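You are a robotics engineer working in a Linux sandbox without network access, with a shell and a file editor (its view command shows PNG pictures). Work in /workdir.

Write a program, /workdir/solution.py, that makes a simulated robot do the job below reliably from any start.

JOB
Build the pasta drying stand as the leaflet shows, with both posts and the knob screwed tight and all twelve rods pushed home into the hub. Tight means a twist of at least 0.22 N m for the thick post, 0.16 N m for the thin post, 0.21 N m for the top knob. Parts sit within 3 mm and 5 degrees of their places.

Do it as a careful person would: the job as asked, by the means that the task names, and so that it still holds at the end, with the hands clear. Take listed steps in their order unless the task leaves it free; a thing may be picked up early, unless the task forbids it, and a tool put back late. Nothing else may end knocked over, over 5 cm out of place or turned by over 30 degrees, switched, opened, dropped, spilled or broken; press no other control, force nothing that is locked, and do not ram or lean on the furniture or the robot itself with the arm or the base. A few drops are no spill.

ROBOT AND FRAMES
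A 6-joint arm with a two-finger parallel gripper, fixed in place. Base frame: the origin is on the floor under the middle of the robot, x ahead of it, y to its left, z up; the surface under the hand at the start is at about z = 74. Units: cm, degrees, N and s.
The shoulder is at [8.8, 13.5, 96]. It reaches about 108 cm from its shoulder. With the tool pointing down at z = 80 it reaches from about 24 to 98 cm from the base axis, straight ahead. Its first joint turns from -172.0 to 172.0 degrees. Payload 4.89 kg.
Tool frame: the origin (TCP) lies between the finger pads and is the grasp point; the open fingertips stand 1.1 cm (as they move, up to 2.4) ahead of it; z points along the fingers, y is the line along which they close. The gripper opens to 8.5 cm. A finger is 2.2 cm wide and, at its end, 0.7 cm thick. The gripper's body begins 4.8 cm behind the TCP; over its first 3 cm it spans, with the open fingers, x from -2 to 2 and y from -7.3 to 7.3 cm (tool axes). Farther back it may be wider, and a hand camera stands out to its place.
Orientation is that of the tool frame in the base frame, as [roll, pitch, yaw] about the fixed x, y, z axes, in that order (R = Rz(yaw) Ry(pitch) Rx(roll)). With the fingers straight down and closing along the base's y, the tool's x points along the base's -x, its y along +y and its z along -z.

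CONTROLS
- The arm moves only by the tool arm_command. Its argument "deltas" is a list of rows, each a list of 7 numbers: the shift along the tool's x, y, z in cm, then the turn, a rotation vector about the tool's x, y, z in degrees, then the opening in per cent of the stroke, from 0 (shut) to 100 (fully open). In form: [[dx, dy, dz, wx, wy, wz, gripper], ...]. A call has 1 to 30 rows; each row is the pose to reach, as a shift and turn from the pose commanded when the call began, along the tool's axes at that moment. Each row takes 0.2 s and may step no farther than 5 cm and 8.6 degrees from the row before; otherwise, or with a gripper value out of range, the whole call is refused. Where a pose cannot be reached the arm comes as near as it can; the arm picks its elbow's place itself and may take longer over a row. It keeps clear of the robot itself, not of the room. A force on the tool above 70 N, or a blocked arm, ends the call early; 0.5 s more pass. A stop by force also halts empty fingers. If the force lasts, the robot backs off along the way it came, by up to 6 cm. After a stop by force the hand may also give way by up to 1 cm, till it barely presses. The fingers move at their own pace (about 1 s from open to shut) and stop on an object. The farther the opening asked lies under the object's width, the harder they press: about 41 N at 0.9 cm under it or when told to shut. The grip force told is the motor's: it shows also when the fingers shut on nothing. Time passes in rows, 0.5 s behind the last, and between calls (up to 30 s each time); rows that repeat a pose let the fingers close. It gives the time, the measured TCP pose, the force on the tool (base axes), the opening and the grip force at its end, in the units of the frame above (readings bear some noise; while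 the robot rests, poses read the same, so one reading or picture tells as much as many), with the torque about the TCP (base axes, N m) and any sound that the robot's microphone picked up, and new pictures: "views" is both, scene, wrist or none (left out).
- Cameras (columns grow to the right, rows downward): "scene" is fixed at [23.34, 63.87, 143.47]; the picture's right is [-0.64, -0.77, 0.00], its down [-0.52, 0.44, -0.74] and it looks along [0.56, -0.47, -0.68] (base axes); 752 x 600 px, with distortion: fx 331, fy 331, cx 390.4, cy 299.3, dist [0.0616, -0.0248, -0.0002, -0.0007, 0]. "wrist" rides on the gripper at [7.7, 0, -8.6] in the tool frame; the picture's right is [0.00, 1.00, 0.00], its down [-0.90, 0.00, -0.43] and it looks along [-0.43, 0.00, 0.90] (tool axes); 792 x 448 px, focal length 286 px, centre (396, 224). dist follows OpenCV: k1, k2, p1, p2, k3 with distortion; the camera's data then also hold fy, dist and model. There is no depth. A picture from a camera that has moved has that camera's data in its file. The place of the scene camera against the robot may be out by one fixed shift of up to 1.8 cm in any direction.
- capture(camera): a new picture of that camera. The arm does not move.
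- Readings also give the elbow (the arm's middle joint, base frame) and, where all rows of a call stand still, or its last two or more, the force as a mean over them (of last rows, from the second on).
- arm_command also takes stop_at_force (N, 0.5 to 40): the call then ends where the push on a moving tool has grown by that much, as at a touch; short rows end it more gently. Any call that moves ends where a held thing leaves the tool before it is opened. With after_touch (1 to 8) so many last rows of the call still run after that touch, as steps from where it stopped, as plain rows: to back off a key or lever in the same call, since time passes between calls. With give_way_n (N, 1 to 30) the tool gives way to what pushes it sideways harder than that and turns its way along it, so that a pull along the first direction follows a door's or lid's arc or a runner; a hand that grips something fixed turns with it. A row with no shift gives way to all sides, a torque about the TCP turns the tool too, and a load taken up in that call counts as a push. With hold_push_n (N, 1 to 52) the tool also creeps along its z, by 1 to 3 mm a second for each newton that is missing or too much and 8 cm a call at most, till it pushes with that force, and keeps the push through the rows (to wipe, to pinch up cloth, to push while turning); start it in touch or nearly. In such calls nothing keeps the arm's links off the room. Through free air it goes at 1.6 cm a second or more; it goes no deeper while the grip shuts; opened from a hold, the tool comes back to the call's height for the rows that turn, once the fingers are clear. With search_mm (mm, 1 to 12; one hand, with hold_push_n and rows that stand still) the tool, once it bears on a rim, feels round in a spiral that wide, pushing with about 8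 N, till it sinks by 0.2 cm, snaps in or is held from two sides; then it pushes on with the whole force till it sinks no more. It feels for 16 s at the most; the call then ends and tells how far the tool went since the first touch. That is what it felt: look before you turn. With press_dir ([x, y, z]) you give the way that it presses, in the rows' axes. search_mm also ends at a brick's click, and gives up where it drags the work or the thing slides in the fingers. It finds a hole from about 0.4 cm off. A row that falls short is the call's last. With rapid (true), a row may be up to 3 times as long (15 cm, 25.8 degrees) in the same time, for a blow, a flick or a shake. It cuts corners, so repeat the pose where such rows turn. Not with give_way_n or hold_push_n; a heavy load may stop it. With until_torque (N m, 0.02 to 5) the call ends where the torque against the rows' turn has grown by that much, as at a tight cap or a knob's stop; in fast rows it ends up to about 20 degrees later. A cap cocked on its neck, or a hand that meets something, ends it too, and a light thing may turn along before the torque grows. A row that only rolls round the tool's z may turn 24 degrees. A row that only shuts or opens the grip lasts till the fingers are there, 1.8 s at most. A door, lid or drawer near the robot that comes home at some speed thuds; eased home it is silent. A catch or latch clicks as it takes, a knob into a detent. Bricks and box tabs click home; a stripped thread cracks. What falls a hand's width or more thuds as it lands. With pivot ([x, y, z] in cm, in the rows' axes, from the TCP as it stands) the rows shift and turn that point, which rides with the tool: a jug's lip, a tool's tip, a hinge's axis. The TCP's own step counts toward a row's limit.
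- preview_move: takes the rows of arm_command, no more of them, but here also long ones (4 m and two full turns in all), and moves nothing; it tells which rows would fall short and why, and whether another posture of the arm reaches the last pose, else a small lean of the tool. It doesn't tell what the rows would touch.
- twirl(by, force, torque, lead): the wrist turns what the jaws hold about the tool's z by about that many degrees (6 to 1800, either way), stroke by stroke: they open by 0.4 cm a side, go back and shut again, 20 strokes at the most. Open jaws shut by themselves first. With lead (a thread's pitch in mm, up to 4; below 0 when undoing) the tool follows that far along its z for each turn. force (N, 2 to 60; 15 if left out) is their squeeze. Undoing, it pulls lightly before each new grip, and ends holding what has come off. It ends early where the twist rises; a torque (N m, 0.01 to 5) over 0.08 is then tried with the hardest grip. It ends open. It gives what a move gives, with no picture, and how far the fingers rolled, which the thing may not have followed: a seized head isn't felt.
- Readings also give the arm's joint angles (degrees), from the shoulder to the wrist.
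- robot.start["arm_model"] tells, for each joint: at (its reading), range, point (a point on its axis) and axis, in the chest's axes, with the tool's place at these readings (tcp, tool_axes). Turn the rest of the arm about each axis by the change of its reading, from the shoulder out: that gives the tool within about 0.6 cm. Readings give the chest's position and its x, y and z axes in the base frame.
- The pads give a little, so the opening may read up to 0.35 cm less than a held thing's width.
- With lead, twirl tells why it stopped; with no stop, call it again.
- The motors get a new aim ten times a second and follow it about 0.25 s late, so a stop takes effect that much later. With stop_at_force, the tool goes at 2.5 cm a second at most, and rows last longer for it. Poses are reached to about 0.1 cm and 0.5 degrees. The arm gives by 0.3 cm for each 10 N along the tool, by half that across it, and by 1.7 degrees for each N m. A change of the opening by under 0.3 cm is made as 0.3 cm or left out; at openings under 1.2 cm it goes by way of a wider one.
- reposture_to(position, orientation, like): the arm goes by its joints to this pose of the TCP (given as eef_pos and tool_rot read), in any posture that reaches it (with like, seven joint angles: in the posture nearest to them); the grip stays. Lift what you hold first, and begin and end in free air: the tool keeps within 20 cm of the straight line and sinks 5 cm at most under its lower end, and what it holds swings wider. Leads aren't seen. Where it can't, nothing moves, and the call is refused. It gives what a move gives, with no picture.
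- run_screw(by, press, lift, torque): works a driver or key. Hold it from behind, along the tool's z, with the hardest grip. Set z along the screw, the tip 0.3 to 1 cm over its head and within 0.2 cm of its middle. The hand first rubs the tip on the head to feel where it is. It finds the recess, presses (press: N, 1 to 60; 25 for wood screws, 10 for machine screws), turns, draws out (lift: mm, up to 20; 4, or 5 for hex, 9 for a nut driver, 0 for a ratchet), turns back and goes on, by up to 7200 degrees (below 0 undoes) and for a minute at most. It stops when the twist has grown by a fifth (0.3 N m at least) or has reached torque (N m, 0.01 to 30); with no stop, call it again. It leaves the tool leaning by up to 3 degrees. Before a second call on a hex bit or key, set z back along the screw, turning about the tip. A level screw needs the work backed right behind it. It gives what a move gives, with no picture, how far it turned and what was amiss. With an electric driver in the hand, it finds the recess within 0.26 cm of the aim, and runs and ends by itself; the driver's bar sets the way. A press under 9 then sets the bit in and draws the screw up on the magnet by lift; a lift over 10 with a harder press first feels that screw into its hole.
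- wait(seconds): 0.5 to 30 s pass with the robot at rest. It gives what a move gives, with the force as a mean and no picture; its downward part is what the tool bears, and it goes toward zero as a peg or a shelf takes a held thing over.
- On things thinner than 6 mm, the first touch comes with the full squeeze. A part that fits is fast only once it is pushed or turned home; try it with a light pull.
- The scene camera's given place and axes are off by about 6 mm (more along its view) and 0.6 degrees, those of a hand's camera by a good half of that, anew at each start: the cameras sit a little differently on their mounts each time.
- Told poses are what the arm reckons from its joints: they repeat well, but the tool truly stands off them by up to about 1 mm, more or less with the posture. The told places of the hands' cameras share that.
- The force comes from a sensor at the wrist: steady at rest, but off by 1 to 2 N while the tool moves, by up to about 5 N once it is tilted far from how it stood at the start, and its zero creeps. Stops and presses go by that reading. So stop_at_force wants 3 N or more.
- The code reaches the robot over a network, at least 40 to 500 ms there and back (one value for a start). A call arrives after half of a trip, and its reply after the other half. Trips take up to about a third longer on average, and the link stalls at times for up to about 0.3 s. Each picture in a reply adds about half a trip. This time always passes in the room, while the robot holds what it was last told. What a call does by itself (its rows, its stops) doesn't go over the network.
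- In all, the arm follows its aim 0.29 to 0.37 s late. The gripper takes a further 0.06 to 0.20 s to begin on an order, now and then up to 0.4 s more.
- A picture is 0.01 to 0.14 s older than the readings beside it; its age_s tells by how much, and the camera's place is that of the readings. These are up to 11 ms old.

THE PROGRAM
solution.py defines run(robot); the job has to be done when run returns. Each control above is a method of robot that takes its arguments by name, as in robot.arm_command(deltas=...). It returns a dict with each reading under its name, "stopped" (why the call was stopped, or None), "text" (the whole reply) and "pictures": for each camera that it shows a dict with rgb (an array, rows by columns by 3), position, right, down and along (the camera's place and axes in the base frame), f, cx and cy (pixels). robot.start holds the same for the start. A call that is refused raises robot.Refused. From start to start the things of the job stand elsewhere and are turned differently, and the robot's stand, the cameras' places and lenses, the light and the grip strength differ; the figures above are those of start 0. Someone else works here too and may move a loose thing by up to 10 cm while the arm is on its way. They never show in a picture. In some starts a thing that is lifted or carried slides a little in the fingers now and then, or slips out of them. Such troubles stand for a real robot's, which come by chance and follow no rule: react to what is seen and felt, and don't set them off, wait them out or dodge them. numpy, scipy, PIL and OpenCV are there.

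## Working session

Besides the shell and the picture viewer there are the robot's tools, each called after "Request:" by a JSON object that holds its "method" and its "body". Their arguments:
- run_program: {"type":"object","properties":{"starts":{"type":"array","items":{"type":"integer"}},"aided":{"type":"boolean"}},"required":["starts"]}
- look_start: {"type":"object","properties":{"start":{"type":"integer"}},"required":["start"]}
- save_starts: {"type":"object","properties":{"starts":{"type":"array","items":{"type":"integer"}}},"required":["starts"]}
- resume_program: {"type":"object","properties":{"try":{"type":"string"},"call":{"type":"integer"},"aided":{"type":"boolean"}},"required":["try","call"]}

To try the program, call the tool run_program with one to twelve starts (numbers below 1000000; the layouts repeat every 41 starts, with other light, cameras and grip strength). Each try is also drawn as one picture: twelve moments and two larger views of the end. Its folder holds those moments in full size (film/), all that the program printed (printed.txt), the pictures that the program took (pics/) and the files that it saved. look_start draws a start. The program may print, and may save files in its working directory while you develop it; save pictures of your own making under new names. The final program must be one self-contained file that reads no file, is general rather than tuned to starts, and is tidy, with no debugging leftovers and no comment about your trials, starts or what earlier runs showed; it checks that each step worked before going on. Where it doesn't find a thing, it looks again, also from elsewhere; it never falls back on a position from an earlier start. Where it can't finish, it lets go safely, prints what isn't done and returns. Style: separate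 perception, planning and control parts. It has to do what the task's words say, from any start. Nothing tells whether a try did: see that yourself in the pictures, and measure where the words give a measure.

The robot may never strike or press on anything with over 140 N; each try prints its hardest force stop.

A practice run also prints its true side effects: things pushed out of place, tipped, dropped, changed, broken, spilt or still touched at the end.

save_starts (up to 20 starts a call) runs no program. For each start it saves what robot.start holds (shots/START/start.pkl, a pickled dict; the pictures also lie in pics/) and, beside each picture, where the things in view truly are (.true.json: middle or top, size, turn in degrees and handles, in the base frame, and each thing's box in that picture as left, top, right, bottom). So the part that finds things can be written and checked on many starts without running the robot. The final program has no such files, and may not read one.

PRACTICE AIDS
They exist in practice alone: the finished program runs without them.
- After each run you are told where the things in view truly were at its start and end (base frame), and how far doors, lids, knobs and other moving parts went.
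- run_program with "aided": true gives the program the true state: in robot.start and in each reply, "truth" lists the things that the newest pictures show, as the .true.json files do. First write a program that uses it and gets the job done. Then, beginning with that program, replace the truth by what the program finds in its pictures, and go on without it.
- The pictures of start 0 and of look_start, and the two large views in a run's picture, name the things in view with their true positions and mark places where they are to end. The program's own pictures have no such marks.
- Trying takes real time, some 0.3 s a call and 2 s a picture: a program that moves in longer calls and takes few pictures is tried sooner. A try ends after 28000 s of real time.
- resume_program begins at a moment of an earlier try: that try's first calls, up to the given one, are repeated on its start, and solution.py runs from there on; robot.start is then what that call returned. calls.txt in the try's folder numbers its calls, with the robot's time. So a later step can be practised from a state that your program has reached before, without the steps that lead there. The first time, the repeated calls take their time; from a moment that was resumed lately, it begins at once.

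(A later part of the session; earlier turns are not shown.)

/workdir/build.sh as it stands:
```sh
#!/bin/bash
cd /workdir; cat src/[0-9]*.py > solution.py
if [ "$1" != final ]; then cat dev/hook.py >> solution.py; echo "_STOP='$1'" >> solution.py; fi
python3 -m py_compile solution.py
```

```bash
cd /workdir; for s in 26 30; do echo == $s; awk '/>> take brass/{p=1} p' runs/053_start$s/log.txt | grep -v "  fit" | cut -c1-200 | head -60; done
```

```text
== 26
>> take brass collar brass collar
 c149 t465 go/travel 18 [68.4,-9.31,82.26] e [-0.01,0.01,-0.02] er [-0.,0.1,-0.] q7 -28 F [2.6,-1.,-0.1] Tz -0.15 w 4.51 0.2  
 look 37
  loose resight brass collar [61.47,-13.26,74.5] d [0.01,0.07,-0.] ang 0.0 sup 0.61 agr 0.62
 c150 t468 take/travel 2 [67.04,-9.96,81.05] e [-0.05,0.05,0.05] er [-0.,-0.,-0.] q7 -29 F [2.5,-0.4,-0.1] Tz -0.09 w 4.51 0.1  
 c151 t472 take/feel 18 [62.45,-12.65,76.51] e [0.01,0.04,0.01] er [-0.,-0.,-0.] q7 -31 F [2.6,-1.,-0.2] Tz -0.14 w 4.51 0.0  
 look 38
  loose take brass collar [61.43,-13.3,74.49] d [-0.03,-0.04,-0.01] ang 0.0 sup 1.00 agr 1.00
 c152 t475 take/grip 2 [62.44,-12.64,76.52] e [-0.,0.05,0.02] er [-0.,-0.,-0.] q7 -31 F [2.7,-0.7,0.1] Tz -0.13 w 2.75 39.1  
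 look 39
 c153 t478 pick/travel 3 [62.41,-12.67,79.51] e [-0.03,0.02,0.01] er [-0.,-0.,-0.] q7 -31 F [2.3,-0.4,-0.8] Tz -0.09 w 2.75 39.5  
>> recover
>> put_back
 c154 t485 go/travel 22 [54.96,-56.95,79.44] e [0.,0.03,-0.1] er [0.,0.2,-0.3] q7 -46 F [1.6,-1.,0.6] Tz -0.04 w 2.75 40.4  
 c155 t489 set_down/feel 15 [54.97,-56.98,76.54] e [0.,0.,0.] er [0.,0.,0.] q7 -45 F [1.9,-1.3,1.4] Tz -0.05 w 2.75 39.1 stopped in row 15: the force on the tool changed 
 c156 t491 release/grip 2 [54.96,-56.99,76.54] e [-0.01,-0.01,0.] er [0.,0.,0.] q7 -46 F [2.1,-1.,0.6] Tz -0.04 w 4.45 0.1  
 c157 t493 release/travel 6 [61.59,-55.69,82.3] e [-0.19,0.09,-0.] er [0.1,-0.3,0.1] q7 -42 F [2.,-1.,1.] Tz -0.03 w 4.45 0.1  
>> put_on brass collar
>> take brass collar 
 c158 t498 go/travel 15 [53.81,-57.25,85.5] e [-0.,-0.01,0.03] er [-0.1,-0.3,0.3] q7 15 F [0.,0.1,-0.2] Tz 0.01 w 4.45 0.0  
 look 40
  loose resight brass collar [53.78,-57.18,74.5] d [-0.04,0.07,-0.] ang 0.0 sup 0.76 agr 0.76
 c159 t501 take/travel 2 [53.82,-57.21,83.49] e [0.04,-0.03,0.02] er [0.,-0.1,0.2] q7 15 F [0.1,0.,0.] Tz 0.0 w 4.45 0.0  
 c160 t505 take/feel 17 [53.77,-57.18,76.46] e [-0.01,-0.,-0.01] er [0.,-0.1,0.2] q7 15 F [0.2,0.2,0.4] Tz 0.03 w 4.45 0.0  
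 look 41
  loose take brass collar [53.8,-57.27,74.49] d [0.02,-0.09,-0.01] ang 0.0 sup 0.96 agr 0.95
 c161 t508 take/grip 2 [53.77,-57.19,76.51] e [-0.01,-0.01,0.04] er [0.,-0.1,0.2] q7 15 F [0.1,0.3,1.4] Tz 0.02 w 2.72 39.9  
 look 42
 c162 t511 pick/travel 3 [53.76,-57.19,79.45] e [-0.02,-0.01,-0.02] er [0.,-0.1,0.2] q7 15 F [0.,0.1,-0.7] Tz -0.01 w 2.72 40.1  
 c163 t513 go/travel 19 [55.1,-54.71,85.76] e [0.,0.,0.] er [0.,0.,0.] q7 15 F [0.4,-0.2,-0.1] Tz -0.01 w 0.0 27.6 stopped in row 5: the held thing left the tool;  
!! put_on a move was stopped: stopped in row 5: the held thing left the tool; the commanded pose is now the measured one
>> recover
 c164 t515 let_go/grip 2 [55.14,-54.65,85.76] e [0.04,0.06,0.] er [0.,0.1,-0.] q7 15 F [0.,-0.4,-0.6] Tz 0.0 w 4.45 0.0  
 c165 t517 draw_back/travel 4 [55.12,-54.63,90.76] e [0.03,0.05,0.] er [0.,0.,0.] q7 15 F [0.2,0.1,-0.2] Tz 0.0 w 4.45 0.1  
>> seek brass collar 
 c166 t519 go/travel 5 [52.65,-51.91,101.51] e [0.02,0.05,0.01] er [-0.2,-0.2,0.] q7 -11 F [0.1,0.5,-0.3] Tz 0.0 w 4.45 0.1  
 c167 t521 go/grip 2 [52.66,-51.92,101.5] e [0.02,0.02,-0.] er [-0.1,-0.1,0.1] q7 -11 F [0.3,0.6,0.] Tz 0.0 w 8.48 0.1  
 look 43
 c168 t526 go/travel 12 [52.01,-56.63,101.53] e [0.05,0.04,0.03] er [-0.3,-0.,0.1] q7 -93 F [0.1,0.4,0.3] Tz 0.01 w 8.48 0.1  
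 look 44
 c169 t532 go/travel 23 [57.41,-51.74,101.5] e [0.03,0.06,0.] er [0.2,0.1,0.1] q7 72 F [-0.1,-0.2,0.1] Tz -0.01 w 8.48 0.0  
 look 45
 c170 t537 go/travel 12 [52.95,-56.27,94.38] e [0.,-0.03,-0.02] er [0.4,0.,0.1] q7 -10 F [-0.1,0.3,0.1] Tz 0.02 w 8.48 0.0  
 look 46
 c171 t542 go/travel 12 [52.64,-57.88,94.4] e [-0.01,0.,0.] er [0.1,0.3,0.1] q7 -91 F [0.1,0.3,0.] Tz 0.01 w 8.48 0.2  
 look 47
 c172 t548 go/travel 23 [54.62,-56.24,94.39] e [0.,0.,-0.01] er [-0.,0.,-0.1] q7 70 F [-0.2,0.1,-0.2] Tz 0.01 w 8.48 0.1  
 look 48
>> put_on brass collar
>> take brass collar 
 c173 t554 go/travel 9 [53.83,-57.26,85.45] e [0.05,-0.02,-0.02] er [-0.1,0.,0.1] q7 15 F [0.2,0.2,-0.3] Tz 0.03 w 4.48 0.1  
 look 49
  loose resight brass collar [53.76,-57.22,74.5] d [-0.02,0.02,-0.] ang 0.0 sup 0.76 agr 0.76
 c174 t556 take/travel 2 [53.76,-57.19,83.46] e [-0.,0.03,-0.01] er [-0.1,0.,0.2] q7 15 F [0.4,0.2,0.4] Tz 0.02 w 4.48 0.2  
 c175 t561 take/feel 17 [53.77,-57.21,76.5] e [0.01,0.01,0.03] er [-0.1,0.1,-0.3] q7 14 F [0.,-0.1,0.2] Tz 0.02 w 4.48 0.0  
 look 50
  loose take brass collar [53.79,-57.31,74.49] d [0.02,-0.09,-0.01] ang 0.0 sup 0.97 agr 0.96
 c176 t564 take/grip 2 [53.77,-57.21,76.52] e [0.01,0.01,0.05] er [-0.1,0.1,-0.3] q7 14 F [0.,-0.2,0.6] Tz 0.02 w 2.59 39.9  
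 look 51
 c177 t566 pick/travel 3 [53.79,-57.21,79.48] e [0.03,0.01,0.01] er [-0.1,0.1,-0.3] q7 14 F [0.,0.2,-0.7] Tz 0.01 w 2.59 39.3  
== 30
>> take brass collar brass collar
 c39 t153 go/travel 21 [98.16,-26.79,85.37] e [0.1,-0.14,0.2] er [0.1,0.1,0.5] q7 -9 F [-0.4,-0.5,0.] Tz 0.03 w 4.45 0.1  
 look 22
  loose resight brass collar [101.5,-27.57,74.5] d [0.03,-0.,-0.] ang 0.0 sup 0.82 agr 0.82
 c40 t154 take/travel 2 [98.75,-26.93,83.43] e [0.01,-0.1,0.14] er [-0.1,0.1,0.] q7 -10 F [0.,0.1,-0.4] Tz -0.01 w 4.45 0.1  
 c41 t159 take/feel 17 [101.09,-27.55,76.86] e [0.03,-0.1,0.15] er [-0.1,0.1,0.] q7 -9 F [-0.3,-0.4,0.] Tz 0.02 w 4.45 0.0  
 look 23
  loose take brass collar [101.53,-27.6,74.49] d [0.02,-0.03,-0.01] ang 0.0 sup 0.92 agr 0.92
 c42 t161 take/grip 2 [101.09,-27.55,76.87] e [0.03,-0.1,0.16] er [-0.1,0.1,0.] q7 -9 F [-0.1,-0.5,0.] Tz 0.0 w 2.79 37.2  
 look 24
 c43 t163 pick/travel 3 [101.12,-27.52,79.82] e [0.06,-0.07,0.11] er [-0.1,0.1,0.] q7 -9 F [0.1,-0.3,-1.3] Tz -0.01 w 2.79 37.2  
 c44 t169 go/travel 24 [49.48,-71.61,79.68] e [-0.02,-0.04,-0.2] er [0.2,0.,0.2] q7 -8 F [-0.3,-0.5,-0.8] Tz 0.04 w 2.79 36.4  
 c45 t172 set_down/feel 15 [49.52,-71.59,76.86] e [0.,0.,0.] er [0.,0.,0.] q7 -8 F [-0.3,-0.3,0.3] Tz 0.03 w 2.79 36.6 stopped in row 15: the force on the tool changed 
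 c46 t174 release/grip 2 [49.51,-71.59,76.86] e [-0.01,0.,0.] er [-0.2,0.,-0.5] q7 -9 F [-0.6,-0.1,0.] Tz 0.03 w 4.49 0.3  
 c47 t176 release/travel 6 [47.91,-68.89,85.3] e [-0.09,0.04,-0.02] er [-0.2,0.,-0.5] q7 -9 F [-0.2,-0.4,-0.7] Tz -0.01 w 4.49 0.1  
>> shift top knob 
>> take top knob top knob
 c48 t182 go/travel 18 [80.25,-9.91,86.5] e [-0.12,0.05,0.31] er [-0.,-0.5,-0.1] q7 -18 F [0.2,-0.5,-0.2] Tz 0.0 w 4.49 0.0  
 c49 t183 go/grip 2 [80.26,-9.93,86.51] e [-0.07,0.01,0.11] er [-0.,-0.3,0.] q7 -18 F [0.1,-0.2,-0.2] Tz 0.0 w 4.97 0.0  
 look 25
  loose resight top knob [80.38,-9.94,75.71] d [0.01,0.03,0.] ang 0.0 sup 0.96 agr 0.97
 c50 t185 take/travel 2 [80.24,-9.91,84.25] e [-0.15,0.03,0.06] er [-0.2,-0.,-0.] q7 -18 F [-0.1,0.,0.3] Tz 0.03 w 4.97 0.1  
 c51 t189 take/feel 17 [80.3,-9.9,77.28] e [-0.08,0.04,0.09] er [-0.2,-0.,-0.] q7 -18 F [-0.2,-0.3,0.2] Tz 0.02 w 4.97 0.1  
 look 26
  loose take top knob [80.35,-9.98,75.71] d [-0.04,-0.04,0.] ang 0.0 sup 0.89 agr 0.91
 c52 t191 take/grip 2 [80.31,-9.9,77.31] e [-0.07,0.04,0.12] er [-0.2,-0.,-0.] q7 -18 F [-0.2,0.,0.8] Tz 0.02 w 3.24 36.4  
 look 27
 c53 t193 pick/travel 3 [80.33,-9.91,80.2] e [-0.05,0.03,0.01] er [-0.2,-0.,-0.] q7 -18 F [-0.2,-0.3,-0.9] Tz -0.01 w 3.24 37.3  
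 c54 t197 go/travel 16 [77.27,-40.89,80.33] e [0.01,0.01,0.03] er [-0.1,-0.1,-0.2] q7 -20 F [-0.1,-0.2,0.1] Tz 0.0 w 3.24 36.9  
 c55 t201 set_down/feel 16 [77.29,-40.89,77.31] e [0.,0.,0.] er [0.,0.,0.] q7 -20 F [0.1,0.,0.6] Tz 0.02 w 3.24 36.5 stopped in row 16: the force on the tool changed 
 c56 t203 release/grip 2 [77.29,-40.88,77.31] e [0.,0.01,0.] er [0.,0.,0.] q7 -20 F [0.1,-0.1,0.2] Tz 0.02 w 4.97 0.1  
 c57 t205 release/travel 6 [77.25,-40.91,86.31] e [-0.01,0.02,0.] er [0.,0.,0.] q7 -20 F [-0.3,0.,-0.5] Tz 0.0 w 5.01 0.1  
>> put_on thick post
>> take thick post 
 c58 t210 go/travel 17 [23.09,-61.74,83.09] e [-0.09,0.14,0.04] er [-0.4,-0.2,0.2] q7 20 F [1.2,-0.4,-0.6] Tz 0.14 w 4.97 0.1  
 c59 t212 go/grip 2 [23.11,-61.73,83.09] e [-0.04,0.1,0.03] er [-0.2,-0.2,0.1] q7 20 F [1.2,-0.2,-0.6] Tz 0.14 w 5.36 0.1  
 look 28
  loose resight thick post [27.46,-53.81,75.79] d [-0.33,0.08,-0.01] ang 0.3 sup 0.88 agr 0.80
 c60 t213 take/travel 2 [23.53,-60.48,81.72] e [-0.06,0.11,0.09] er [-0.2,-0.3,-0.] q7 19 F [0.5,-0.7,-0.4] Tz 0.12 w 5.36 0.1  
 c61 t218 take/feel 18 [26.02,-56.15,76.64] e [-0.02,0.15,-0.04] er [-0.2,0.2,-0.] q7 21 F [0.7,-0.7,-0.6] Tz 0.13 w 5.36 0.1  
 look 29
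  loose take thick post [27.5,-53.76,75.77] d [0.04,0.06,-0.02] ang 0.3 sup 0.91 agr 0.95
 c62 t220 take/grip 2 [26.01,-56.16,76.66] e [-0.03,0.14,-0.02] er [-0.1,0.2,-0.] q7 21 F [0.5,-0.3,-0.2] Tz 0.1 w 3.56 36.9  
 look 30
 c63 t222 pick/travel 3 [26.02,-56.2,79.7] e [-0.02,0.1,0.02] er [-0.2,0.2,0.] q7 21 F [0.9,-0.4,-2.1] Tz 0.11 w 3.56 36.6  
 c64 t228 go/travel 28 [68.81,-18.28,86.85] e [-0.02,0.08,-0.08] er [0.1,0.1,0.1] q7 22 F [-0.3,-0.5,-1.6] Tz 0.05 w 3.56 37.1  
 look 31
>> check_load 
  load [4.51,0.02,5.84] [-0.7,-0.01,-0.71] agr 0.90 0.71 slid 0.00
 c65 t230 put_on/travel 2 [68.8,-18.31,86.41] e [-0.03,0.05,-0.02] er [0.1,0.1,0.1] q7 22 F [0.,-0.5,-1.4] Tz 0.02 w 3.56 36.9  
 c66 t232 put_on/feel 6 [68.82,-18.34,85.25] e [-0.01,0.02,0.02] er [0.1,0.1,0.1] q7 22 F [-0.1,-0.4,-1.3] Tz 0.02 w 3.56 36.8  
 c67 t234 put_on/feel 10 [68.8,-18.39,84.44] e [0.,0.,0.] er [0.,0.,0.] q7 22 F [-0.7,-0.7,-0.6] Tz 0.04 w 3.56 36.6 stopped in row 6: the force on the tool changed  
 c68 t236 release/grip 2 [68.87,-18.3,84.45] e [0.07,0.09,0.01] er [0.,0.,0.] q7 22 F [-0.5,-0.6,-1.2] Tz 0.06 w 5.43 0.1  
 c69 t237 release/travel 3 [66.97,-16.18,87.27] e [-0.03,0.05,-0.02] er [0.,0.,0.] q7 23 F [-0.2,-0.8,-1.6] Tz 0.02 w 5.43 0.1  
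>> screw thick post
 c70 t244 go/travel 29 [69.4,-18.98,90.83] e [0.,0.09,0.03] er [0.,-0.,-0.4] q7 -160 F [-0.2,-0.1,-0.4] Tz 0.01 w 5.04 0.1  
 c71 t247 screw/feel 11 [69.41,-19.04,85.82] e [0.01,0.03,0.02] er [0.,-0.,-0.3] q7 -160 F [-0.1,0.,0.2] Tz 0.02 w 5.04 0.0  
 c72 t249 screw/grip 2 [69.38,-19.07,85.85] e [-0.02,-0.,0.05] er [-0.1,0.,-0.3] q7 -160 F [0.,0.,0.2] Tz 0.02 w 3.56 17.8  
 c73 t253 screw/spin 15 [69.39,-19.06,85.73] e [-0.01,0.01,0.04] er [-0.1,0.,-0.] q7 160 F [-0.2,-0.6,0.] Tz 0.03 w 3.56 18.3  
 c74 t254 screw/grip 2 [69.39,-19.06,85.73] e [-0.01,0.01,0.04] er [-0.,0.,-0.] q7 160 F [0.2,-0.1,0.2] Tz -0.01 w 4.56 0.1  
```

```bash
cd /workdir; ./build.sh final; rm -rf dev/src_v9; cp -r src dev/src_v9; wc -l solution.py; awk 'length>120' solution.py | wc -l; python3 -m pyflakes solution.py 2>&1 | head; python3 - <<'EOF'
import ast,re,collections
src=open('/workdir/solution.py').read(); t=ast.parse(src)
names=[]
for n in ast.walk(t):
    if isinstance(n,(ast.FunctionDef,ast.ClassDef)): names.append(n.name)
for n in t.body:
    if isinstance(n,ast.Assign):
        for x in ast.walk(n.targets[0]):
            if isinstance(x,ast.Name): names.append(x.id)
    if isinstance(n,(ast.Import,ast.ImportFrom)):
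        names+= [a.asname or a.name for a in n.names]
print('used once:',[n for n in set(names) if len(re.findall(r'\b'+n+r'\b',src))<2])
EOF
grep -n -i -E "open\(|pickle|truth|debug|trial|start [0-9]|practice|earlier run|TODO" solution.py; grep -n "#" solution.py | grep -v "====" | cut -c1-150
```

```text
2178 solution.py
0
python3.13: No module named pyflakes
used once: ['__matmul__']
18:# Geometry
113:    bore: float = 0.0     # the inner radius of a ring, or half the gap along x between two slabs
151:# Parts
166:    lumps: tuple          # convex profiles of (height, radius), the main body first
167:    seat: float = 0.0     # where the next part rests on it
168:    stud: float = 0.0     # where its stud ends
169:    hole: tuple = ()      # (height, radius) of a bore seen from above
170:    twist: float = 0.0    # the torque at which it counts as tight
171:    thread: float = 0.0   # how far it sinks as it is screwed down
199:DISH_SLOPE = 12.5        # of its wall, from upright
200:DISH_INSIDE = 6.6        # its inner radius
201:ROD_FACET = 22.5         # a rod that is rolled by other than whole facets settles askew in its hole
202:REST_HEIGHT = 2.1        # a rod's axis over the table while it lies in its rest
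203:REST_DEPTH = 1.5         # and over the rest's bottom
204:REST_RAILS = (4.4, 5.6)  # the rails' inner and outer faces from the rest's middle
205:HOLE_HEIGHT = 1.2        # the hub's side holes over its bottom face
206:HOLE_BOTTOM = 2.6        # their inner ends from the hub's axis
209:STROKE = 8.5             # the gripper's full opening
210:PADS = Pose(Z * 1.3, np.eye(3))     # where the pads bear on a part, in the tool frame
320:# Perception
323:# Takes log RGB to tones: log brightness, log red/green and log blue/green.
325:# Mean and spread of each colour's tones, against those of the table top.
337:# The thick post's dark wood takes in the other browns, as its sheen and shade do.
340:# How far a thing may be from where it is expected: shifts in cm, then turns in degrees.
441:# ---- finding things by colour and shape -------------------------------------
574:# ---- measuring things by their edges ----------------------------------------
609:    points: np.ndarray     # on the outline
610:    slopes: np.ndarray     # pixels along the normal for each cm that a point moves
611:    offsets: np.ndarray    # pixels from the outline to the edge
835:# Planning
840:BODY = [Solid(upright(BASE_AXIS + Z * 50), np.array([13, 13, 50]), True),       # the robot's pedestal
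841:        Solid(upright([-11, -15, 90]), np.array([4.5, 4.5, 90]), True)]         # the mast that stands on it
842:MAST_BEARING = -85.0     # the hand clears the mast up to here at any reach
844:EYE = np.array([7.7, 0, -8.6])     # the wrist camera's place in the tool frame
845:MARGIN = 2.0             # the robot passes things at this distance where it can
846:VERGE = 9.0              # a held part keeps this far inside the table's edges where it can
847:STANDOFF = 9.0           # the hand looks at a part from this far behind its grasp
848:LET_GO = 4.0             # it draws back this far from a part that it has set in place
849:LIFT = Z * 3.0           # a part leaves the table, and comes back to it, by this step
850:OVERHANG = 11.5          # a rod that is held farther from its end cannot be steered into its hole
851:HOVER = 1.2              # a held part waits this far before its stud or hole
1044:    held: Thing          # the part in the tool frame
1045:    opening: float       # on the way in
1046:    width: float         # when shut on the part
1273:# Control
1276:GIVE = 0.012             # cm that the arm gives sideways for each newton
1277:SCATTER = np.array([0.15, 0.15, 0.15, 0.5, 0.5, 0.5])     # how closely the tool reaches a commanded pose
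1290:        self.aim = self.pose       # the commanded pose, from which rows count
1415:# Job
1419:ROD_NUDGES = ((0, 0), (0, 0.15), (0, -0.15), (0.2, 0), (-0.2, 0))     # sideways and up
1437:        self.phase = None      # the azimuth of the hub's first hole
1551:    seemed: Thing        # how the camera alone placed it then
1552:    agreement: float     # how well the picture bore it out then
1562:        self.hole = None     # the hole that is being filled
1563:        self.failed = []     # tool poses at which a grasp has failed
1568:    # ---- getting about ------------------------------------------------------
1629:    # ---- finding things -----------------------------------------------------
1752:    # ---- taking and holding -------------------------------------------------
1762:        for least in (0.55, 0.55, 0.45, 0.35, 0.35, 0.35):     # each search that finds it again adds to the trust
1903:    # ---- the stack ----------------------------------------------------------
1927:        leeway = 0.75 if part is COLLAR else 0.35     # leaning fingers reach past the thin collar and land first
2004:    # ---- the rods -----------------------------------------------------------
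2112:    # ---- the whole ----------------------------------------------------------
2176:    except Exception as trouble:     # whatever ends the work, the hand has to let go safely
```

Request:
{"method": "run_program", "body": {"starts": [228,229,230,231,232,233,234,235,236,237,238,239]}}

```text
start 228: the program ran to its end; ended at 1104 s after 512 calls; force stops 0; side effects: none; picture: runs/054_start228/film.png
truly, at the start (base frame, cm): marble foot middle [64.7, -21.7, 76.2], turned 174.0 degrees; flour dish middle [93.4, -14.9, 75.2], turned 45.0 degrees; rod hub middle [20.8, -55.4, 75.8], turned 155.0 degrees; brass collar middle [102.2, -5.0, 74.5], turned 177.0 degrees; drying rod middle [83.6, 9.0, 76.1], turned -31.0 degrees; drying rod middle [81.9, 6.3, 76.1], turned -31.0 degrees; drying rod middle [80.3, 3.5, 76.1], turned -31.0 degrees; drying rod middle [78.6, 0.8, 76.1], turned -31.0 degrees; drying rod middle [77.0, -2.0, 76.1], turned -31.0 degrees; drying rod middle [75.4, -4.7, 76.1], turned -31.0 degrees; drying rod middle [46.5, -40.5, 76.1], turned -21.0 degrees; drying rod middle [45.4, -43.5, 76.1], turned -21.0 degrees; drying rod middle [44.3, -46.5, 76.1], turned -21.0 degrees; drying rod middle [43.1, -49.5, 76.1], turned -21.0 degrees; drying rod middle [42.0, -52.5, 76.1], turned -21.0 degrees; drying rod middle [40.9, -55.5, 76.1], turned -21.0 degrees
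truly, at the end (base frame, cm): marble foot middle [64.7, -21.7, 76.2], turned 174.0 degrees; flour dish middle [64.8, -21.7, 77.4], turned 34.0 degrees; rod hub middle [64.8, -21.7, 95.9], turned -155.0 degrees; brass collar middle [64.7, -21.6, 98.2], turned 147.0 degrees; drying rod middle [60.5, -12.6, 95.1], turned -65.0 degrees; drying rod middle [54.7, -20.8, 95.1], turned -5.0 degrees; drying rod middle [59.0, -30.1, 95.0], turned 55.0 degrees; drying rod middle [63.8, -31.8, 95.1], turned 84.0 degrees; drying rod middle [69.0, -30.9, 95.1], turned -66.0 degrees; drying rod middle [73.1, -27.5, 95.1], turned 145.0 degrees; drying rod middle [74.9, -22.7, 95.0], turned 175.0 degrees; drying rod middle [73.9, -17.4, 95.0], turned -155.0 degrees; drying rod middle [55.6, -26.0, 95.0], turned 24.0 degrees; drying rod middle [56.5, -15.9, 95.1], turned -35.0 degrees; drying rod middle [70.6, -13.4, 95.1], turned -125.0 degrees; drying rod middle [65.7, -11.7, 95.0], turned -95.0 degrees
The thick post is tight at 0.33 N m.
The thin post is tight at 0.28 N m.
The top knob is tight at 0.29 N m.

start 229: the program ran to its end; ended at 1013 s after 479 calls; force stops 0; side effects: none; picture: runs/054_start229/film.png
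truly, at the start (base frame, cm): marble foot middle [67.6, -30.5, 76.2], turned 54.0 degrees; flour dish middle [89.1, -17.9, 75.2], turned -152.0 degrees; rod hub middle [55.2, -72.4, 75.8], turned -65.0 degrees; brass collar middle [50.5, -18.5, 74.5], turned 104.0 degrees; drying rod middle [72.9, 3.8, 76.1], turned -44.0 degrees; drying rod middle [70.7, 1.4, 76.1], turned -44.0 degrees; drying rod middle [68.5, -0.9, 76.1], turned -44.0 degrees; drying rod middle [66.3, -3.2, 76.1], turned -44.0 degrees; drying rod middle [64.0, -5.5, 76.1], turned -44.0 degrees; drying rod middle [61.8, -7.8, 76.1], turned -44.0 degrees; drying rod middle [40.0, -40.5, 76.1], turned -46.0 degrees; drying rod middle [37.7, -42.7, 76.1], turned -46.0 degrees; drying rod middle [35.4, -44.9, 76.1], turned -46.0 degrees; drying rod middle [33.1, -47.1, 76.1], turned -46.0 degrees; drying rod middle [30.8, -49.4, 76.1], turned -46.0 degrees; drying rod middle [28.5, -51.6, 76.1], turned -46.0 degrees
truly, at the end (base frame, cm): marble foot middle [67.5, -30.5, 76.2], turned 54.0 degrees; flour dish middle [67.5, -30.5, 77.4], turned -168.0 degrees; rod hub middle [67.5, -30.6, 95.9], turned -40.0 degrees; brass collar middle [67.5, -30.5, 98.2], turned 104.0 degrees; drying rod middle [69.3, -20.6, 95.1], turned -100.0 degrees; drying rod middle [60.9, -38.2, 95.0], turned 49.0 degrees; drying rod middle [65.6, -40.5, 95.1], turned 79.0 degrees; drying rod middle [70.9, -40.1, 95.1], turned 109.0 degrees; drying rod middle [77.5, -32.4, 95.1], turned 170.0 degrees; drying rod middle [75.2, -37.1, 95.1], turned 139.0 degrees; drying rod middle [77.1, -27.2, 95.1], turned -161.0 degrees; drying rod middle [74.0, -22.8, 95.1], turned -130.0 degrees; drying rod middle [64.0, -21.1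, 95.1], turned -69.0 degrees; drying rod middle [59.8, -24.0, 95.1], turned -40.0 degrees; drying rod middle [57.6, -28.7, 95.1], turned -10.0 degrees; drying rod middle [58.0, -34.0, 95.1], turned 20.0 degrees
The thick post is tight at 0.42 N m.
The thin post is tight at 0.35 N m.
The top knob is tight at 0.32 N m.

start 230: the program ran to its end; ended at 1047 s after 486 calls; force stops 0; side effects: none; picture: runs/054_start230/film.png
truly, at the start (base frame, cm): marble foot middle [56.9, -32.2, 76.2], turned -153.0 degrees; flour dish middle [92.5, -12.6, 75.2], turned -138.0 degrees; rod hub middle [44.1, -70.4, 75.8], turned 50.0 degrees; brass collar middle [72.6, -18.5, 74.5], turned -50.0 degrees; drying rod middle [81.8, 11.5, 76.1], turned -22.0 degrees; drying rod middle [80.6, 8.6, 76.1], turned -22.0 degrees; drying rod middle [79.4, 5.6, 76.1], turned -22.0 degrees; drying rod middle [78.2, 2.7, 76.1], turned -22.0 degrees; drying rod middle [76.9, -0.3, 76.1], turned -22.0 degrees; drying rod middle [75.7, -3.3, 76.1], turned -22.0 degrees; drying rod middle [38.8, -40.4, 76.1], turned -36.0 degrees; drying rod middle [36.9, -43.0, 76.1], turned -36.0 degrees; drying rod middle [35.1, -45.6, 76.1], turned -36.0 degrees; drying rod middle [33.2, -48.1, 76.1], turned -36.0 degrees; drying rod middle [31.3, -50.7, 76.1], turned -36.0 degrees; drying rod middle [29.4, -53.3, 76.1], turned -36.0 degrees
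truly, at the end (base frame, cm): marble foot middle [56.9, -32.2, 76.2], turned -154.0 degrees; flour dish middle [56.9, -32.2, 77.4], turned -164.0 degrees; rod hub middle [56.9, -32.2, 95.9], turned 74.0 degrees; brass collar middle [56.8, -32.2, 98.2], turned -68.0 degrees; drying rod middle [59.8, -22.5, 95.1], turned -106.0 degrees; drying rod middle [64.3, -25.3, 95.1], turned -137.0 degrees; drying rod middle [54.6, -22.4, 95.0], turned -77.0 degrees; drying rod middle [50.0, -24.9, 95.0], turned -46.0 degrees; drying rod middle [47.3, -29.3, 95.1], turned -17.0 degrees; drying rod middle [49.7, -39.3, 95.1], turned 44.0 degrees; drying rod middle [66.7, -35.0, 95.1], turned 164.0 degrees; drying rod middle [63.9, -39.6, 95.1], turned -47.0 degrees; drying rod middle [59.4, -42.0, 95.1], turned 104.0 degrees; drying rod middle [66.8, -29.8, 95.1], turned -166.0 degrees; drying rod middle [54.0, -41.9, 95.1], turned 73.0 degrees; drying rod middle [47.1, -34.6, 95.1], turned 14.0 degrees
The thick post is tight at 0.64 N m.
The thin post is tight at 0.33 N m.
The top knob is tight at 0.32 N m.

start 231: the program ran to its end; ended at 1006 s after 478 calls; force stops 0; side effects: none; picture: runs/054_start231/film.png
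truly, at the start (base frame, cm): marble foot middle [69.0, -29.9, 76.2], turned -55.0 degrees; flour dish middle [99.9, -8.8, 75.2], turned -57.0 degrees; rod hub middle [71.2, -57.9, 75.8], turned 126.0 degrees; brass collar middle [61.4, -13.3, 74.5], turned -157.0 degrees; drying rod middle [89.1, 6.9, 76.1], turned -52.0 degrees; drying rod middle [86.6, 4.9, 76.1], turned -52.0 degrees; drying rod middle [84.0, 2.9, 76.1], turned -52.0 degrees; drying rod middle [81.5, 0.9, 76.1], turned -52.0 degrees; drying rod middle [79.0, -1.1, 76.1], turned -52.0 degrees; drying rod middle [76.5, -3.0, 76.1], turned -52.0 degrees; drying rod middle [45.1, -35.3, 76.1], turned -51.0 degrees; drying rod middle [42.6, -37.3, 76.1], turned -51.0 degrees; drying rod middle [40.1, -39.3, 76.1], turned -51.0 degrees; drying rod middle [37.6, -41.3, 76.1], turned -51.0 degrees; drying rod middle [35.1, -43.3, 76.1], turned -51.0 degrees; drying rod middle [32.6, -45.3, 76.1], turned -51.0 degrees
truly, at the end (base frame, cm): marble foot middle [69.0, -29.8, 76.2], turned -55.0 degrees; flour dish middle [69.0, -29.9, 77.4], turned -81.0 degrees; rod hub middle [69.0, -29.9, 95.9], turned 137.0 degrees; brass collar middle [68.9, -29.8, 98.2], turned -170.0 degrees; drying rod middle [71.3, -20.0, 95.1], turned -103.0 degrees; drying rod middle [61.6, -23.0, 95.1], turned -43.0 degrees; drying rod middle [59.4, -32.9, 95.1], turned 17.0 degrees; drying rod middle [62.1, -37.3, 95.1], turned 47.0 degrees; drying rod middle [78.7, -26.9, 95.1], turned -163.0 degrees; drying rod middle [78.9, -32.1, 95.0], turned 167.0 degrees; drying rod middle [76.4, -36.8, 95.1], turned 136.0 degrees; drying rod middle [71.9, -39.6, 95.1], turned 107.0 degrees; drying rod middle [66.8, -39.7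, 95.1], turned 77.0 degrees; drying rod middle [75.9, -22.5, 95.1], turned -133.0 degrees; drying rod middle [59.2, -27.6, 95.1], turned -13.0 degrees; drying rod middle [66.1, -20.2, 95.1], turned -73.0 degrees
The thick post is tight at 0.36 N m.
The thin post is tight at 0.23 N m.
The top knob is tight at 0.26 N m.

start 232: the program ran to its end; ended at 1163 s after 478 calls; force stops 0; side effects: none; picture: runs/054_start232/film.png
truly, at the start (base frame, cm): marble foot middle [45.5, -30.0, 76.2], turned -11.0 degrees; flour dish middle [94.3, -21.7, 75.2], turned 108.0 degrees; rod hub middle [34.8, -68.9, 75.8], turned 9.0 degrees; brass collar middle [61.7, -51.1, 74.5], turned 0.0 degrees; drying rod middle [76.2, 0.7, 76.1], turned -63.0 degrees; drying rod middle [73.4, -0.8, 76.1], turned -63.0 degrees; drying rod middle [70.5, -2.2, 76.1], turned -63.0 degrees; drying rod middle [67.7, -3.7, 76.1], turned -63.0 degrees; drying rod middle [64.8, -5.1, 76.1], turned -63.0 degrees; drying rod middle [62.0, -6.6, 76.1], turned -63.0 degrees; drying rod middle [28.0, -37.9, 76.1], turned -37.0 degrees; drying rod middle [26.1, -40.5, 76.1], turned -37.0 degrees; drying rod middle [24.2, -43.1, 76.1], turned -37.0 degrees; drying rod middle [22.2, -45.6, 76.1], turned -37.0 degrees; drying rod middle [20.3, -48.2, 76.1], turned -37.0 degrees; drying rod middle [18.4, -50.8, 76.1], turned -37.0 degrees
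truly, at the end (base frame, cm): marble foot middle [45.5, -30.0, 76.2], turned -12.0 degrees; flour dish middle [45.5, -30.0, 77.4], turned 69.0 degrees; rod hub middle [45.5, -30.1, 95.9], turned 25.0 degrees; brass collar middle [45.4, -29.9, 98.2], turned -2.0 degrees; drying rod middle [51.3, -21.8, 95.1], turned -125.0 degrees; drying rod middle [46.3, -20.0, 95.1], turned -95.0 degrees; drying rod middle [41.1, -20.9, 95.1], turned -65.0 degrees; drying rod middle [37.1, -24.3, 95.1], turned -35.0 degrees; drying rod middle [36.3, -34.3, 95.1], turned 25.0 degrees; drying rod middle [39.7, -38.4, 95.1], turned 56.0 degrees; drying rod middle [53.8, -35.8, 95.1], turned -35.0 degrees; drying rod middle [49.7, -39.2, 95.1], turned 115.0 degrees; drying rod middle [55.5, -30.9, 95.1], turned -5.0 degrees; drying rod middle [44.6, -40.2, 95.1], turned 85.0 degrees; drying rod middle [54.6, -25.7, 95.1], turned 25.0 degrees; drying rod middle [35.4, -29.2, 95.1], turned -4.0 degrees
The thick post is tight at 0.56 N m.
The thin post is tight at 0.23 N m.
The top knob is tight at 0.31 N m.

start 233: the program ran to its end; ended at 1101 s after 498 calls; force stops 0; side effects: none; picture: runs/054_start233/film.png
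truly, at the start (base frame, cm): marble foot middle [73.1, -40.2, 76.2], turned -75.0 degrees; flour dish middle [98.0, -16.3, 75.2], turned -128.0 degrees; rod hub middle [50.8, -68.7, 75.8], turned 43.0 degrees; brass collar middle [109.8, -9.2, 74.5], turned 67.0 degrees; drying rod middle [83.7, -2.6, 76.1], turned -47.0 degrees; drying rod middle [81.4, -4.8, 76.1], turned -47.0 degrees; drying rod middle [79.1, -7.0, 76.1], turned -47.0 degrees; drying rod middle [76.8, -9.2, 76.1], turned -47.0 degrees; drying rod middle [74.5, -11.4, 76.1], turned -47.0 degrees; drying rod middle [72.1, -13.6, 76.1], turned -47.0 degrees; drying rod middle [49.2, -47.2, 76.1], turned -67.0 degrees; drying rod middle [46.3, -48.5, 76.1], turned -67.0 degrees; drying rod middle [43.3, -49.7, 76.1], turned -67.0 degrees; drying rod middle [40.4, -50.9, 76.1], turned -67.0 degrees; drying rod middle [37.4, -52.2, 76.1], turned -67.0 degrees; drying rod middle [34.5, -53.4, 76.1], turned -67.0 degrees
truly, at the end (base frame, cm): marble foot middle [73.1, -40.0, 76.2], turned -73.0 degrees; flour dish middle [73.1, -40.1, 77.4], turned -148.0 degrees; rod hub middle [73.1, -40.1, 95.9], turned 61.0 degrees; brass collar middle [73.1, -40.1, 98.2], turned 37.0 degrees; drying rod middle [67.8, -31.4, 95.0], turned -59.0 degrees; drying rod middle [63.0, -40.3, 95.0], turned 1.0 degrees; drying rod middle [64.4, -45.3, 95.0], turned 31.0 degrees; drying rod middle [81.7, -34.8, 95.1], turned -149.0 degrees; drying rod middle [73.3, -50.2, 95.1], turned 92.0 degrees; drying rod middle [78.3, -48.7, 95.0], turned 121.0 degrees; drying rod middle [81.9, -44.9, 95.0], turned 151.0 degrees; drying rod middle [83.2, -39.8, 95.0], turned -179.0 degrees; drying rod middle [68.3, -49.0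, 95.1], turned 62.0 degrees; drying rod middle [78.0, -31.2, 95.0], turned -119.0 degrees; drying rod middle [64.2, -35.2, 95.0], turned -29.0 degrees; drying rod middle [72.9, -29.9, 95.1], turned -89.0 degrees
The thick post is tight at 0.43 N m.
The thin post is tight at 0.31 N m.
The top knob is tight at 0.33 N m.

start 234: the program ran to its end; ended at 1065 s after 469 calls; force stops 0; side effects: none; picture: runs/054_start234/film.png
truly, at the start (base frame, cm): marble foot middle [49.1, -30.2, 76.2], turned 111.0 degrees; flour dish middle [88.4, -26.5, 75.2], turned 43.0 degrees; rod hub middle [40.0, -79.1, 75.8], turned 171.0 degrees; brass collar middle [66.9, -17.9, 74.5], turned 7.0 degrees; drying rod middle [88.6, 0.2, 76.1], turned -70.0 degrees; drying rod middle [85.6, -0.9, 76.1], turned -70.0 degrees; drying rod middle [82.6, -2.0, 76.1], turned -70.0 degrees; drying rod middle [79.6, -3.1, 76.1], turned -70.0 degrees; drying rod middle [76.6, -4.2, 76.1], turned -70.0 degrees; drying rod middle [73.6, -5.3, 76.1], turned -70.0 degrees; drying rod middle [37.4, -47.2, 76.1], turned -16.0 degrees; drying rod middle [36.5, -50.3, 76.1], turned -16.0 degrees; drying rod middle [35.6, -53.4, 76.1], turned -16.0 degrees; drying rod middle [34.7, -56.5, 76.1], turned -16.0 degrees; drying rod middle [33.8, -59.5, 76.1], turned -16.0 degrees; drying rod middle [32.9, -62.6, 76.1], turned -16.0 degrees
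truly, at the end (base frame, cm): marble foot middle [49.1, -30.2, 76.2], turned 111.0 degrees; flour dish middle [49.2, -30.2, 77.4], turned 26.0 degrees; rod hub middle [49.2, -30.3, 95.9], turned -163.0 degrees; brass collar middle [49.2, -30.2, 98.2], turned -14.0 degrees; drying rod middle [56.0, -22.8, 95.1], turned -133.0 degrees; drying rod middle [58.8, -27.2, 95.1], turned -163.0 degrees; drying rod middle [59.1, -32.5, 95.1], turned 167.0 degrees; drying rod middle [56.7, -37.0, 95.1], turned 139.0 degrees; drying rod middle [52.2, -39.9, 95.1], turned -73.0 degrees; drying rod middle [42.3, -37.7, 95.0], turned -133.0 degrees; drying rod middle [46.2, -20.6, 95.1], turned -73.0 degrees; drying rod middle [41.7, -23.4, 95.0], turned -42.0 degrees; drying rod middle [39.3, -28.1, 95.1], turned -13.0 degrees; drying rod middle [51.4, -20.4, 95.1], turned -103.0 degrees; drying rod middle [39.5, -33.2, 95.1], turned 17.0 degrees; drying rod middle [47.0, -40.1, 95.0], turned 78.0 degrees
The thick post is tight at 0.35 N m.
The thin post is tight at 0.29 N m.
The top knob is tight at 0.29 N m.

start 235: the program ran to its end; ended at 1202 s after 530 calls; force stops 0; side effects: none; picture: runs/054_start235/film.png
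truly, at the start (base frame, cm): marble foot middle [69.5, -19.1, 76.2], turned 45.0 degrees; flour dish middle [110.2, -12.7, 75.2], turned 50.0 degrees; rod hub middle [68.4, -65.4, 75.8], turned 122.0 degrees; brass collar middle [101.6, -27.6, 74.5], turned -155.0 degrees; drying rod middle [97.0, 11.4, 76.1], turned -48.0 degrees; drying rod middle [94.6, 9.2, 76.1], turned -48.0 degrees; drying rod middle [92.2, 7.1, 76.1], turned -48.0 degrees; drying rod middle [89.9, 4.9, 76.1], turned -48.0 degrees; drying rod middle [87.5, 2.8, 76.1], turned -48.0 degrees; drying rod middle [85.1, 0.6, 76.1], turned -48.0 degrees; drying rod middle [46.6, -34.8, 76.1], turned -6.0 degrees; drying rod middle [46.3, -38.0, 76.1], turned -6.0 degrees; drying rod middle [45.9, -41.2, 76.1], turned -6.0 degrees; drying rod middle [45.6, -44.4, 76.1], turned -6.0 degrees; drying rod middle [45.3, -47.6, 76.1], turned -6.0 degrees; drying rod middle [45.0, -50.8, 76.1], turned -6.0 degrees
truly, at the end (base frame, cm): marble foot middle [69.5, -19.0, 76.2], turned 45.0 degrees; flour dish middle [69.4, -19.0, 77.4], turned 34.0 degrees; rod hub middle [69.6, -19.0, 95.9], turned 137.0 degrees; brass collar middle [69.5, -19.1, 98.2], turned -152.0 degrees; drying rod middle [62.6, -26.4, 95.1], turned -134.0 degrees; drying rod middle [59.7, -16.6, 95.1], turned 166.0 degrees; drying rod middle [71.9, -9.2, 95.1], turned 77.0 degrees; drying rod middle [67.2, -28.9, 95.1], turned 77.0 degrees; drying rod middle [72.4, -28.7, 95.1], turned 106.0 degrees; drying rod middle [76.9, -26.0, 95.1], turned -43.0 degrees; drying rod middle [79.4, -21.4, 95.1], turned -14.0 degrees; drying rod middle [79.3, -16.1, 95.0], turned 16.0 degrees; drying rod middle [76.5, -11.7, 95.1], turned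 46.0 degrees; drying rod middle [66.7, -9.3, 95.1], turned -74.0 degrees; drying rod middle [62.2, -12.0, 95.1], turned -44.0 degrees; drying rod middle [59.9, -21.9, 95.0], turned 16.0 degrees
The thick post is tight at 0.53 N m.
The thin post is tight at 0.36 N m.
The top knob is tight at 0.37 N m.

start 236: the program ran to its end; ended at 1102 s after 494 calls; force stops 0; side effects: none; picture: runs/054_start236/film.png
truly, at the start (base frame, cm): marble foot middle [68.7, -37.3, 76.2], turned -116.0 degrees; flour dish middle [93.5, -19.8, 75.2], turned -110.0 degrees; rod hub middle [48.1, -76.9, 75.8], turned -157.0 degrees; brass collar middle [63.1, -11.6, 74.5], turned 21.0 degrees; drying rod middle [83.3, -0.4, 76.1], turned -40.0 degrees; drying rod middle [81.3, -2.9, 76.1], turned -40.0 degrees; drying rod middle [79.2, -5.3, 76.1], turned -40.0 degrees; drying rod middle [77.2, -7.8, 76.1], turned -40.0 degrees; drying rod middle [75.2, -10.3, 76.1], turned -40.0 degrees; drying rod middle [73.1, -12.7, 76.1], turned -40.0 degrees; drying rod middle [39.8, -43.3, 76.1], turned -49.0 degrees; drying rod middle [37.4, -45.4, 76.1], turned -49.0 degrees; drying rod middle [34.9, -47.4, 76.1], turned -49.0 degrees; drying rod middle [32.5, -49.5, 76.1], turned -49.0 degrees; drying rod middle [30.1, -51.6, 76.1], turned -49.0 degrees; drying rod middle [27.6, -53.7, 76.1], turned -49.0 degrees
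truly, at the end (base frame, cm): marble foot middle [68.7, -37.3, 76.2], turned -116.0 degrees; flour dish middle [68.8, -37.4, 77.4], turned -129.0 degrees; rod hub middle [68.8, -37.4, 95.9], turned -140.0 degrees; brass collar middle [68.7, -37.3, 98.2], turned 2.0 degrees; drying rod middle [59.3, -33.9, 95.1], turned -20.0 degrees; drying rod middle [67.0, -27.4, 95.0], turned -80.0 degrees; drying rod middle [76.6, -30.9, 95.0], turned -141.0 degrees; drying rod middle [78.8, -35.6, 95.1], turned -170.0 degrees; drying rod middle [78.3, -40.9, 95.1], turned 160.0 degrees; drying rod middle [75.1, -45.2, 95.1], turned 129.0 degrees; drying rod middle [70.4, -47.3, 95.1], turned 100.0 degrees; drying rod middle [65.3, -46.8, 95.1], turned 69.0 degrees; drying rod middle [72.3, -27.9, 95.1], turned -110.0 degrees; drying rod middle [62.4, -29.5, 95.1], turned -51.0 degrees; drying rod middle [61.0, -43.9, 95.1], turned 40.0 degrees; drying rod middle [58.8, -39.0, 95.1], turned 9.0 degrees
The thick post is tight at 0.36 N m.
The thin post is tight at 0.24 N m.
Trying again: the brass collar is not between the fingers.
The top knob is tight at 0.30 N m.

start 237: the program ran to its end; ended at 1049 s after 465 calls; force stops 0; side effects: none; picture: runs/054_start237/film.png
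truly, at the start (base frame, cm): marble foot middle [84.3, -36.6, 76.2], turned -115.0 degrees; flour dish middle [104.9, -23.4, 75.2], turned 39.0 degrees; rod hub middle [75.1, -56.1, 75.8], turned 47.0 degrees; brass collar middle [74.7, -4.3, 74.5], turned 114.0 degrees; drying rod middle [96.1, 2.0, 76.1], turned -38.0 degrees; drying rod middle [94.1, -0.5, 76.1], turned -38.0 degrees; drying rod middle [92.1, -3.0, 76.1], turned -38.0 degrees; drying rod middle [90.1, -5.6, 76.1], turned -38.0 degrees; drying rod middle [88.1, -8.1, 76.1], turned -38.0 degrees; drying rod middle [86.1, -10.6, 76.1], turned -38.0 degrees; drying rod middle [59.7, -43.6, 76.1], turned -40.0 degrees; drying rod middle [57.6, -46.1, 76.1], turned -40.0 degrees; drying rod middle [55.5, -48.5, 76.1], turned -40.0 degrees; drying rod middle [53.5, -50.9, 76.1], turned -40.0 degrees; drying rod middle [51.4, -53.4, 76.1], turned -40.0 degrees; drying rod middle [49.3, -55.8, 76.1], turned -40.0 degrees
truly, at the end (base frame, cm): marble foot middle [84.3, -36.6, 76.2], turned -115.0 degrees; flour dish middle [84.3, -36.7, 77.4], turned 25.0 degrees; rod hub middle [84.3, -36.7, 95.9], turned 52.0 degrees; brass collar middle [84.2, -36.7, 98.2], turned 85.0 degrees; drying rod middle [85.7, -26.7, 95.1], turned -98.0 degrees; drying rod middle [76.3, -30.5, 95.1], turned -38.0 degrees; drying rod middle [75.0, -40.5, 95.1], turned 22.0 degrees; drying rod middle [78.1, -44.7, 95.1], turned 52.0 degrees; drying rod middle [93.7, -32.8, 95.0], turned -157.0 degrees; drying rod middle [94.4, -38.0, 95.1], turned 173.0 degrees; drying rod middle [92.3, -42.9, 95.1], turned -39.0 degrees; drying rod middle [88.3, -46.0, 95.1], turned 113.0 degrees; drying rod middle [83.0, -46.7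, 95.1], turned 83.0 degrees; drying rod middle [90.5, -28.7, 95.1], turned -128.0 degrees; drying rod middle [74.3, -35.3, 95.1], turned -8.0 degrees; drying rod middle [80.5, -27.3, 95.1], turned -68.0 degrees
The thick post is tight at 0.32 N m.
The thin post is tight at 0.29 N m.
The top knob is tight at 0.39 N m.

start 238: the program ran to its end; ended at 1156 s after 497 calls; force stops 0; side effects: none; picture: runs/054_start238/film.png
truly, at the start (base frame, cm): marble foot middle [71.8, -27.8, 76.2], turned -154.0 degrees; flour dish middle [99.1, -21.0, 75.2], turned -137.0 degrees; rod hub middle [50.0, -65.1, 75.8], turned -85.0 degrees; brass collar middle [76.3, -9.9, 74.5], turned 119.0 degrees; drying rod middle [95.4, 5.8, 76.1], turned -48.0 degrees; drying rod middle [93.0, 3.7, 76.1], turned -48.0 degrees; drying rod middle [90.6, 1.5, 76.1], turned -48.0 degrees; drying rod middle [88.2, -0.6, 76.1], turned -48.0 degrees; drying rod middle [85.8, -2.7, 76.1], turned -48.0 degrees; drying rod middle [83.4, -4.9, 76.1], turned -48.0 degrees; drying rod middle [46.6, -30.4, 76.1], turned -46.0 degrees; drying rod middle [44.4, -32.6, 76.1], turned -46.0 degrees; drying rod middle [42.1, -34.9, 76.1], turned -46.0 degrees; drying rod middle [39.8, -37.1, 76.1], turned -46.0 degrees; drying rod middle [37.5, -39.3, 76.1], turned -46.0 degrees; drying rod middle [35.2, -41.6, 76.1], turned -46.0 degrees
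truly, at the end (base frame, cm): marble foot middle [71.8, -27.8, 76.2], turned -154.0 degrees; flour dish middle [71.8, -27.8, 77.4], turned -152.0 degrees; rod hub middle [71.8, -27.8, 95.9], turned -55.0 degrees; brass collar middle [71.8, -27.8, 98.2], turned 101.0 degrees; drying rod middle [76.0, -18.6, 95.1], turned -115.0 degrees; drying rod middle [66.0, -19.5, 95.1], turned -55.0 degrees; drying rod middle [61.7, -28.7, 95.1], turned 5.0 degrees; drying rod middle [63.4, -33.6, 95.1], turned 35.0 degrees; drying rod middle [81.9, -26.9, 95.1], turned -175.0 degrees; drying rod middle [72.6, -37.9, 95.1], turned 95.0 degrees; drying rod middle [77.6, -36.1, 95.1], turned 125.0 degrees; drying rod middle [80.9, -32.1, 95.1], turned 154.0 degrees; drying rod middle [67.5, -36.9, 95.1], turned 65.0 degrees; drying rod middle [80.1, -22.0, 95.1], turned -145.0 degrees; drying rod middle [62.6, -23.5, 95.1], turned -25.0 degrees; drying rod middle [70.9, -17.7, 95.1], turned -85.0 degrees
The thick post is tight at 0.39 N m.
The thin post is tight at 0.28 N m.
The top knob is tight at 0.34 N m.

start 239: the program ran to its end; ended at 1124 s after 492 calls; force stops 0; side effects: none; picture: runs/054_start239/film.png
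truly, at the start (base frame, cm): marble foot middle [72.8, -17.1, 76.2], turned -64.0 degrees; flour dish middle [103.1, -10.5, 75.2], turned -130.0 degrees; rod hub middle [55.4, -59.2, 75.8], turned 112.0 degrees; brass collar middle [86.5, -33.1, 74.5], turned 167.0 degrees; drying rod middle [93.2, 11.5, 76.1], turned -77.0 degrees; drying rod middle [90.0, 10.8, 76.1], turned -77.0 degrees; drying rod middle [86.9, 10.0, 76.1], turned -77.0 degrees; drying rod middle [83.8, 9.3, 76.1], turned -77.0 degrees; drying rod middle [80.7, 8.6, 76.1], turned -77.0 degrees; drying rod middle [77.6, 7.8, 76.1], turned -77.0 degrees; drying rod middle [51.3, -41.6, 76.1], turned -53.0 degrees; drying rod middle [48.7, -43.6, 76.1], turned -53.0 degrees; drying rod middle [46.2, -45.5, 76.1], turned -53.0 degrees; drying rod middle [43.6, -47.4, 76.1], turned -53.0 degrees; drying rod middle [41.1, -49.3, 76.1], turned -53.0 degrees; drying rod middle [38.5, -51.3, 76.1], turned -53.0 degrees
truly, at the end (base frame, cm): marble foot middle [72.8, -17.1, 76.2], turned -64.0 degrees; flour dish middle [72.8, -17.1, 77.4], turned -142.0 degrees; rod hub middle [72.8, -17.1, 95.9], turned 148.0 degrees; brass collar middle [72.8, -17.1, 98.2], turned 171.0 degrees; drying rod middle [78.3, -8.6, 95.0], turned -123.0 degrees; drying rod middle [67.4, -25.7, 95.1], turned -122.0 degrees; drying rod middle [72.4, -27.2, 95.1], turned -92.0 degrees; drying rod middle [82.9, -17.6, 95.1], turned 177.0 degrees; drying rod middle [77.5, -26.1, 95.0], turned -63.0 degrees; drying rod middle [81.3, -22.6, 95.1], turned -33.0 degrees; drying rod middle [81.8, -12.5, 95.1], turned -153.0 degrees; drying rod middle [73.2, -7.0, 95.1], turned -92.0 degrees; drying rod middle [68.1,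 -8.2, 95.1], turned -63.0 degrees; drying rod middle [64.3, -11.7, 95.1], turned -33.0 degrees; drying rod middle [62.7, -16.7, 95.1], turned -2.0 degrees; drying rod middle [63.8, -21.8, 95.1], turned 27.0 degrees
The thick post is tight at 0.36 N m.
The thin post is tight at 0.28 N m.
Trying again: a move was stopped: stopped in row 4: the held thing left the tool; the commanded pose is now the measured one.
The top knob is tight at 0.29 N m.
```

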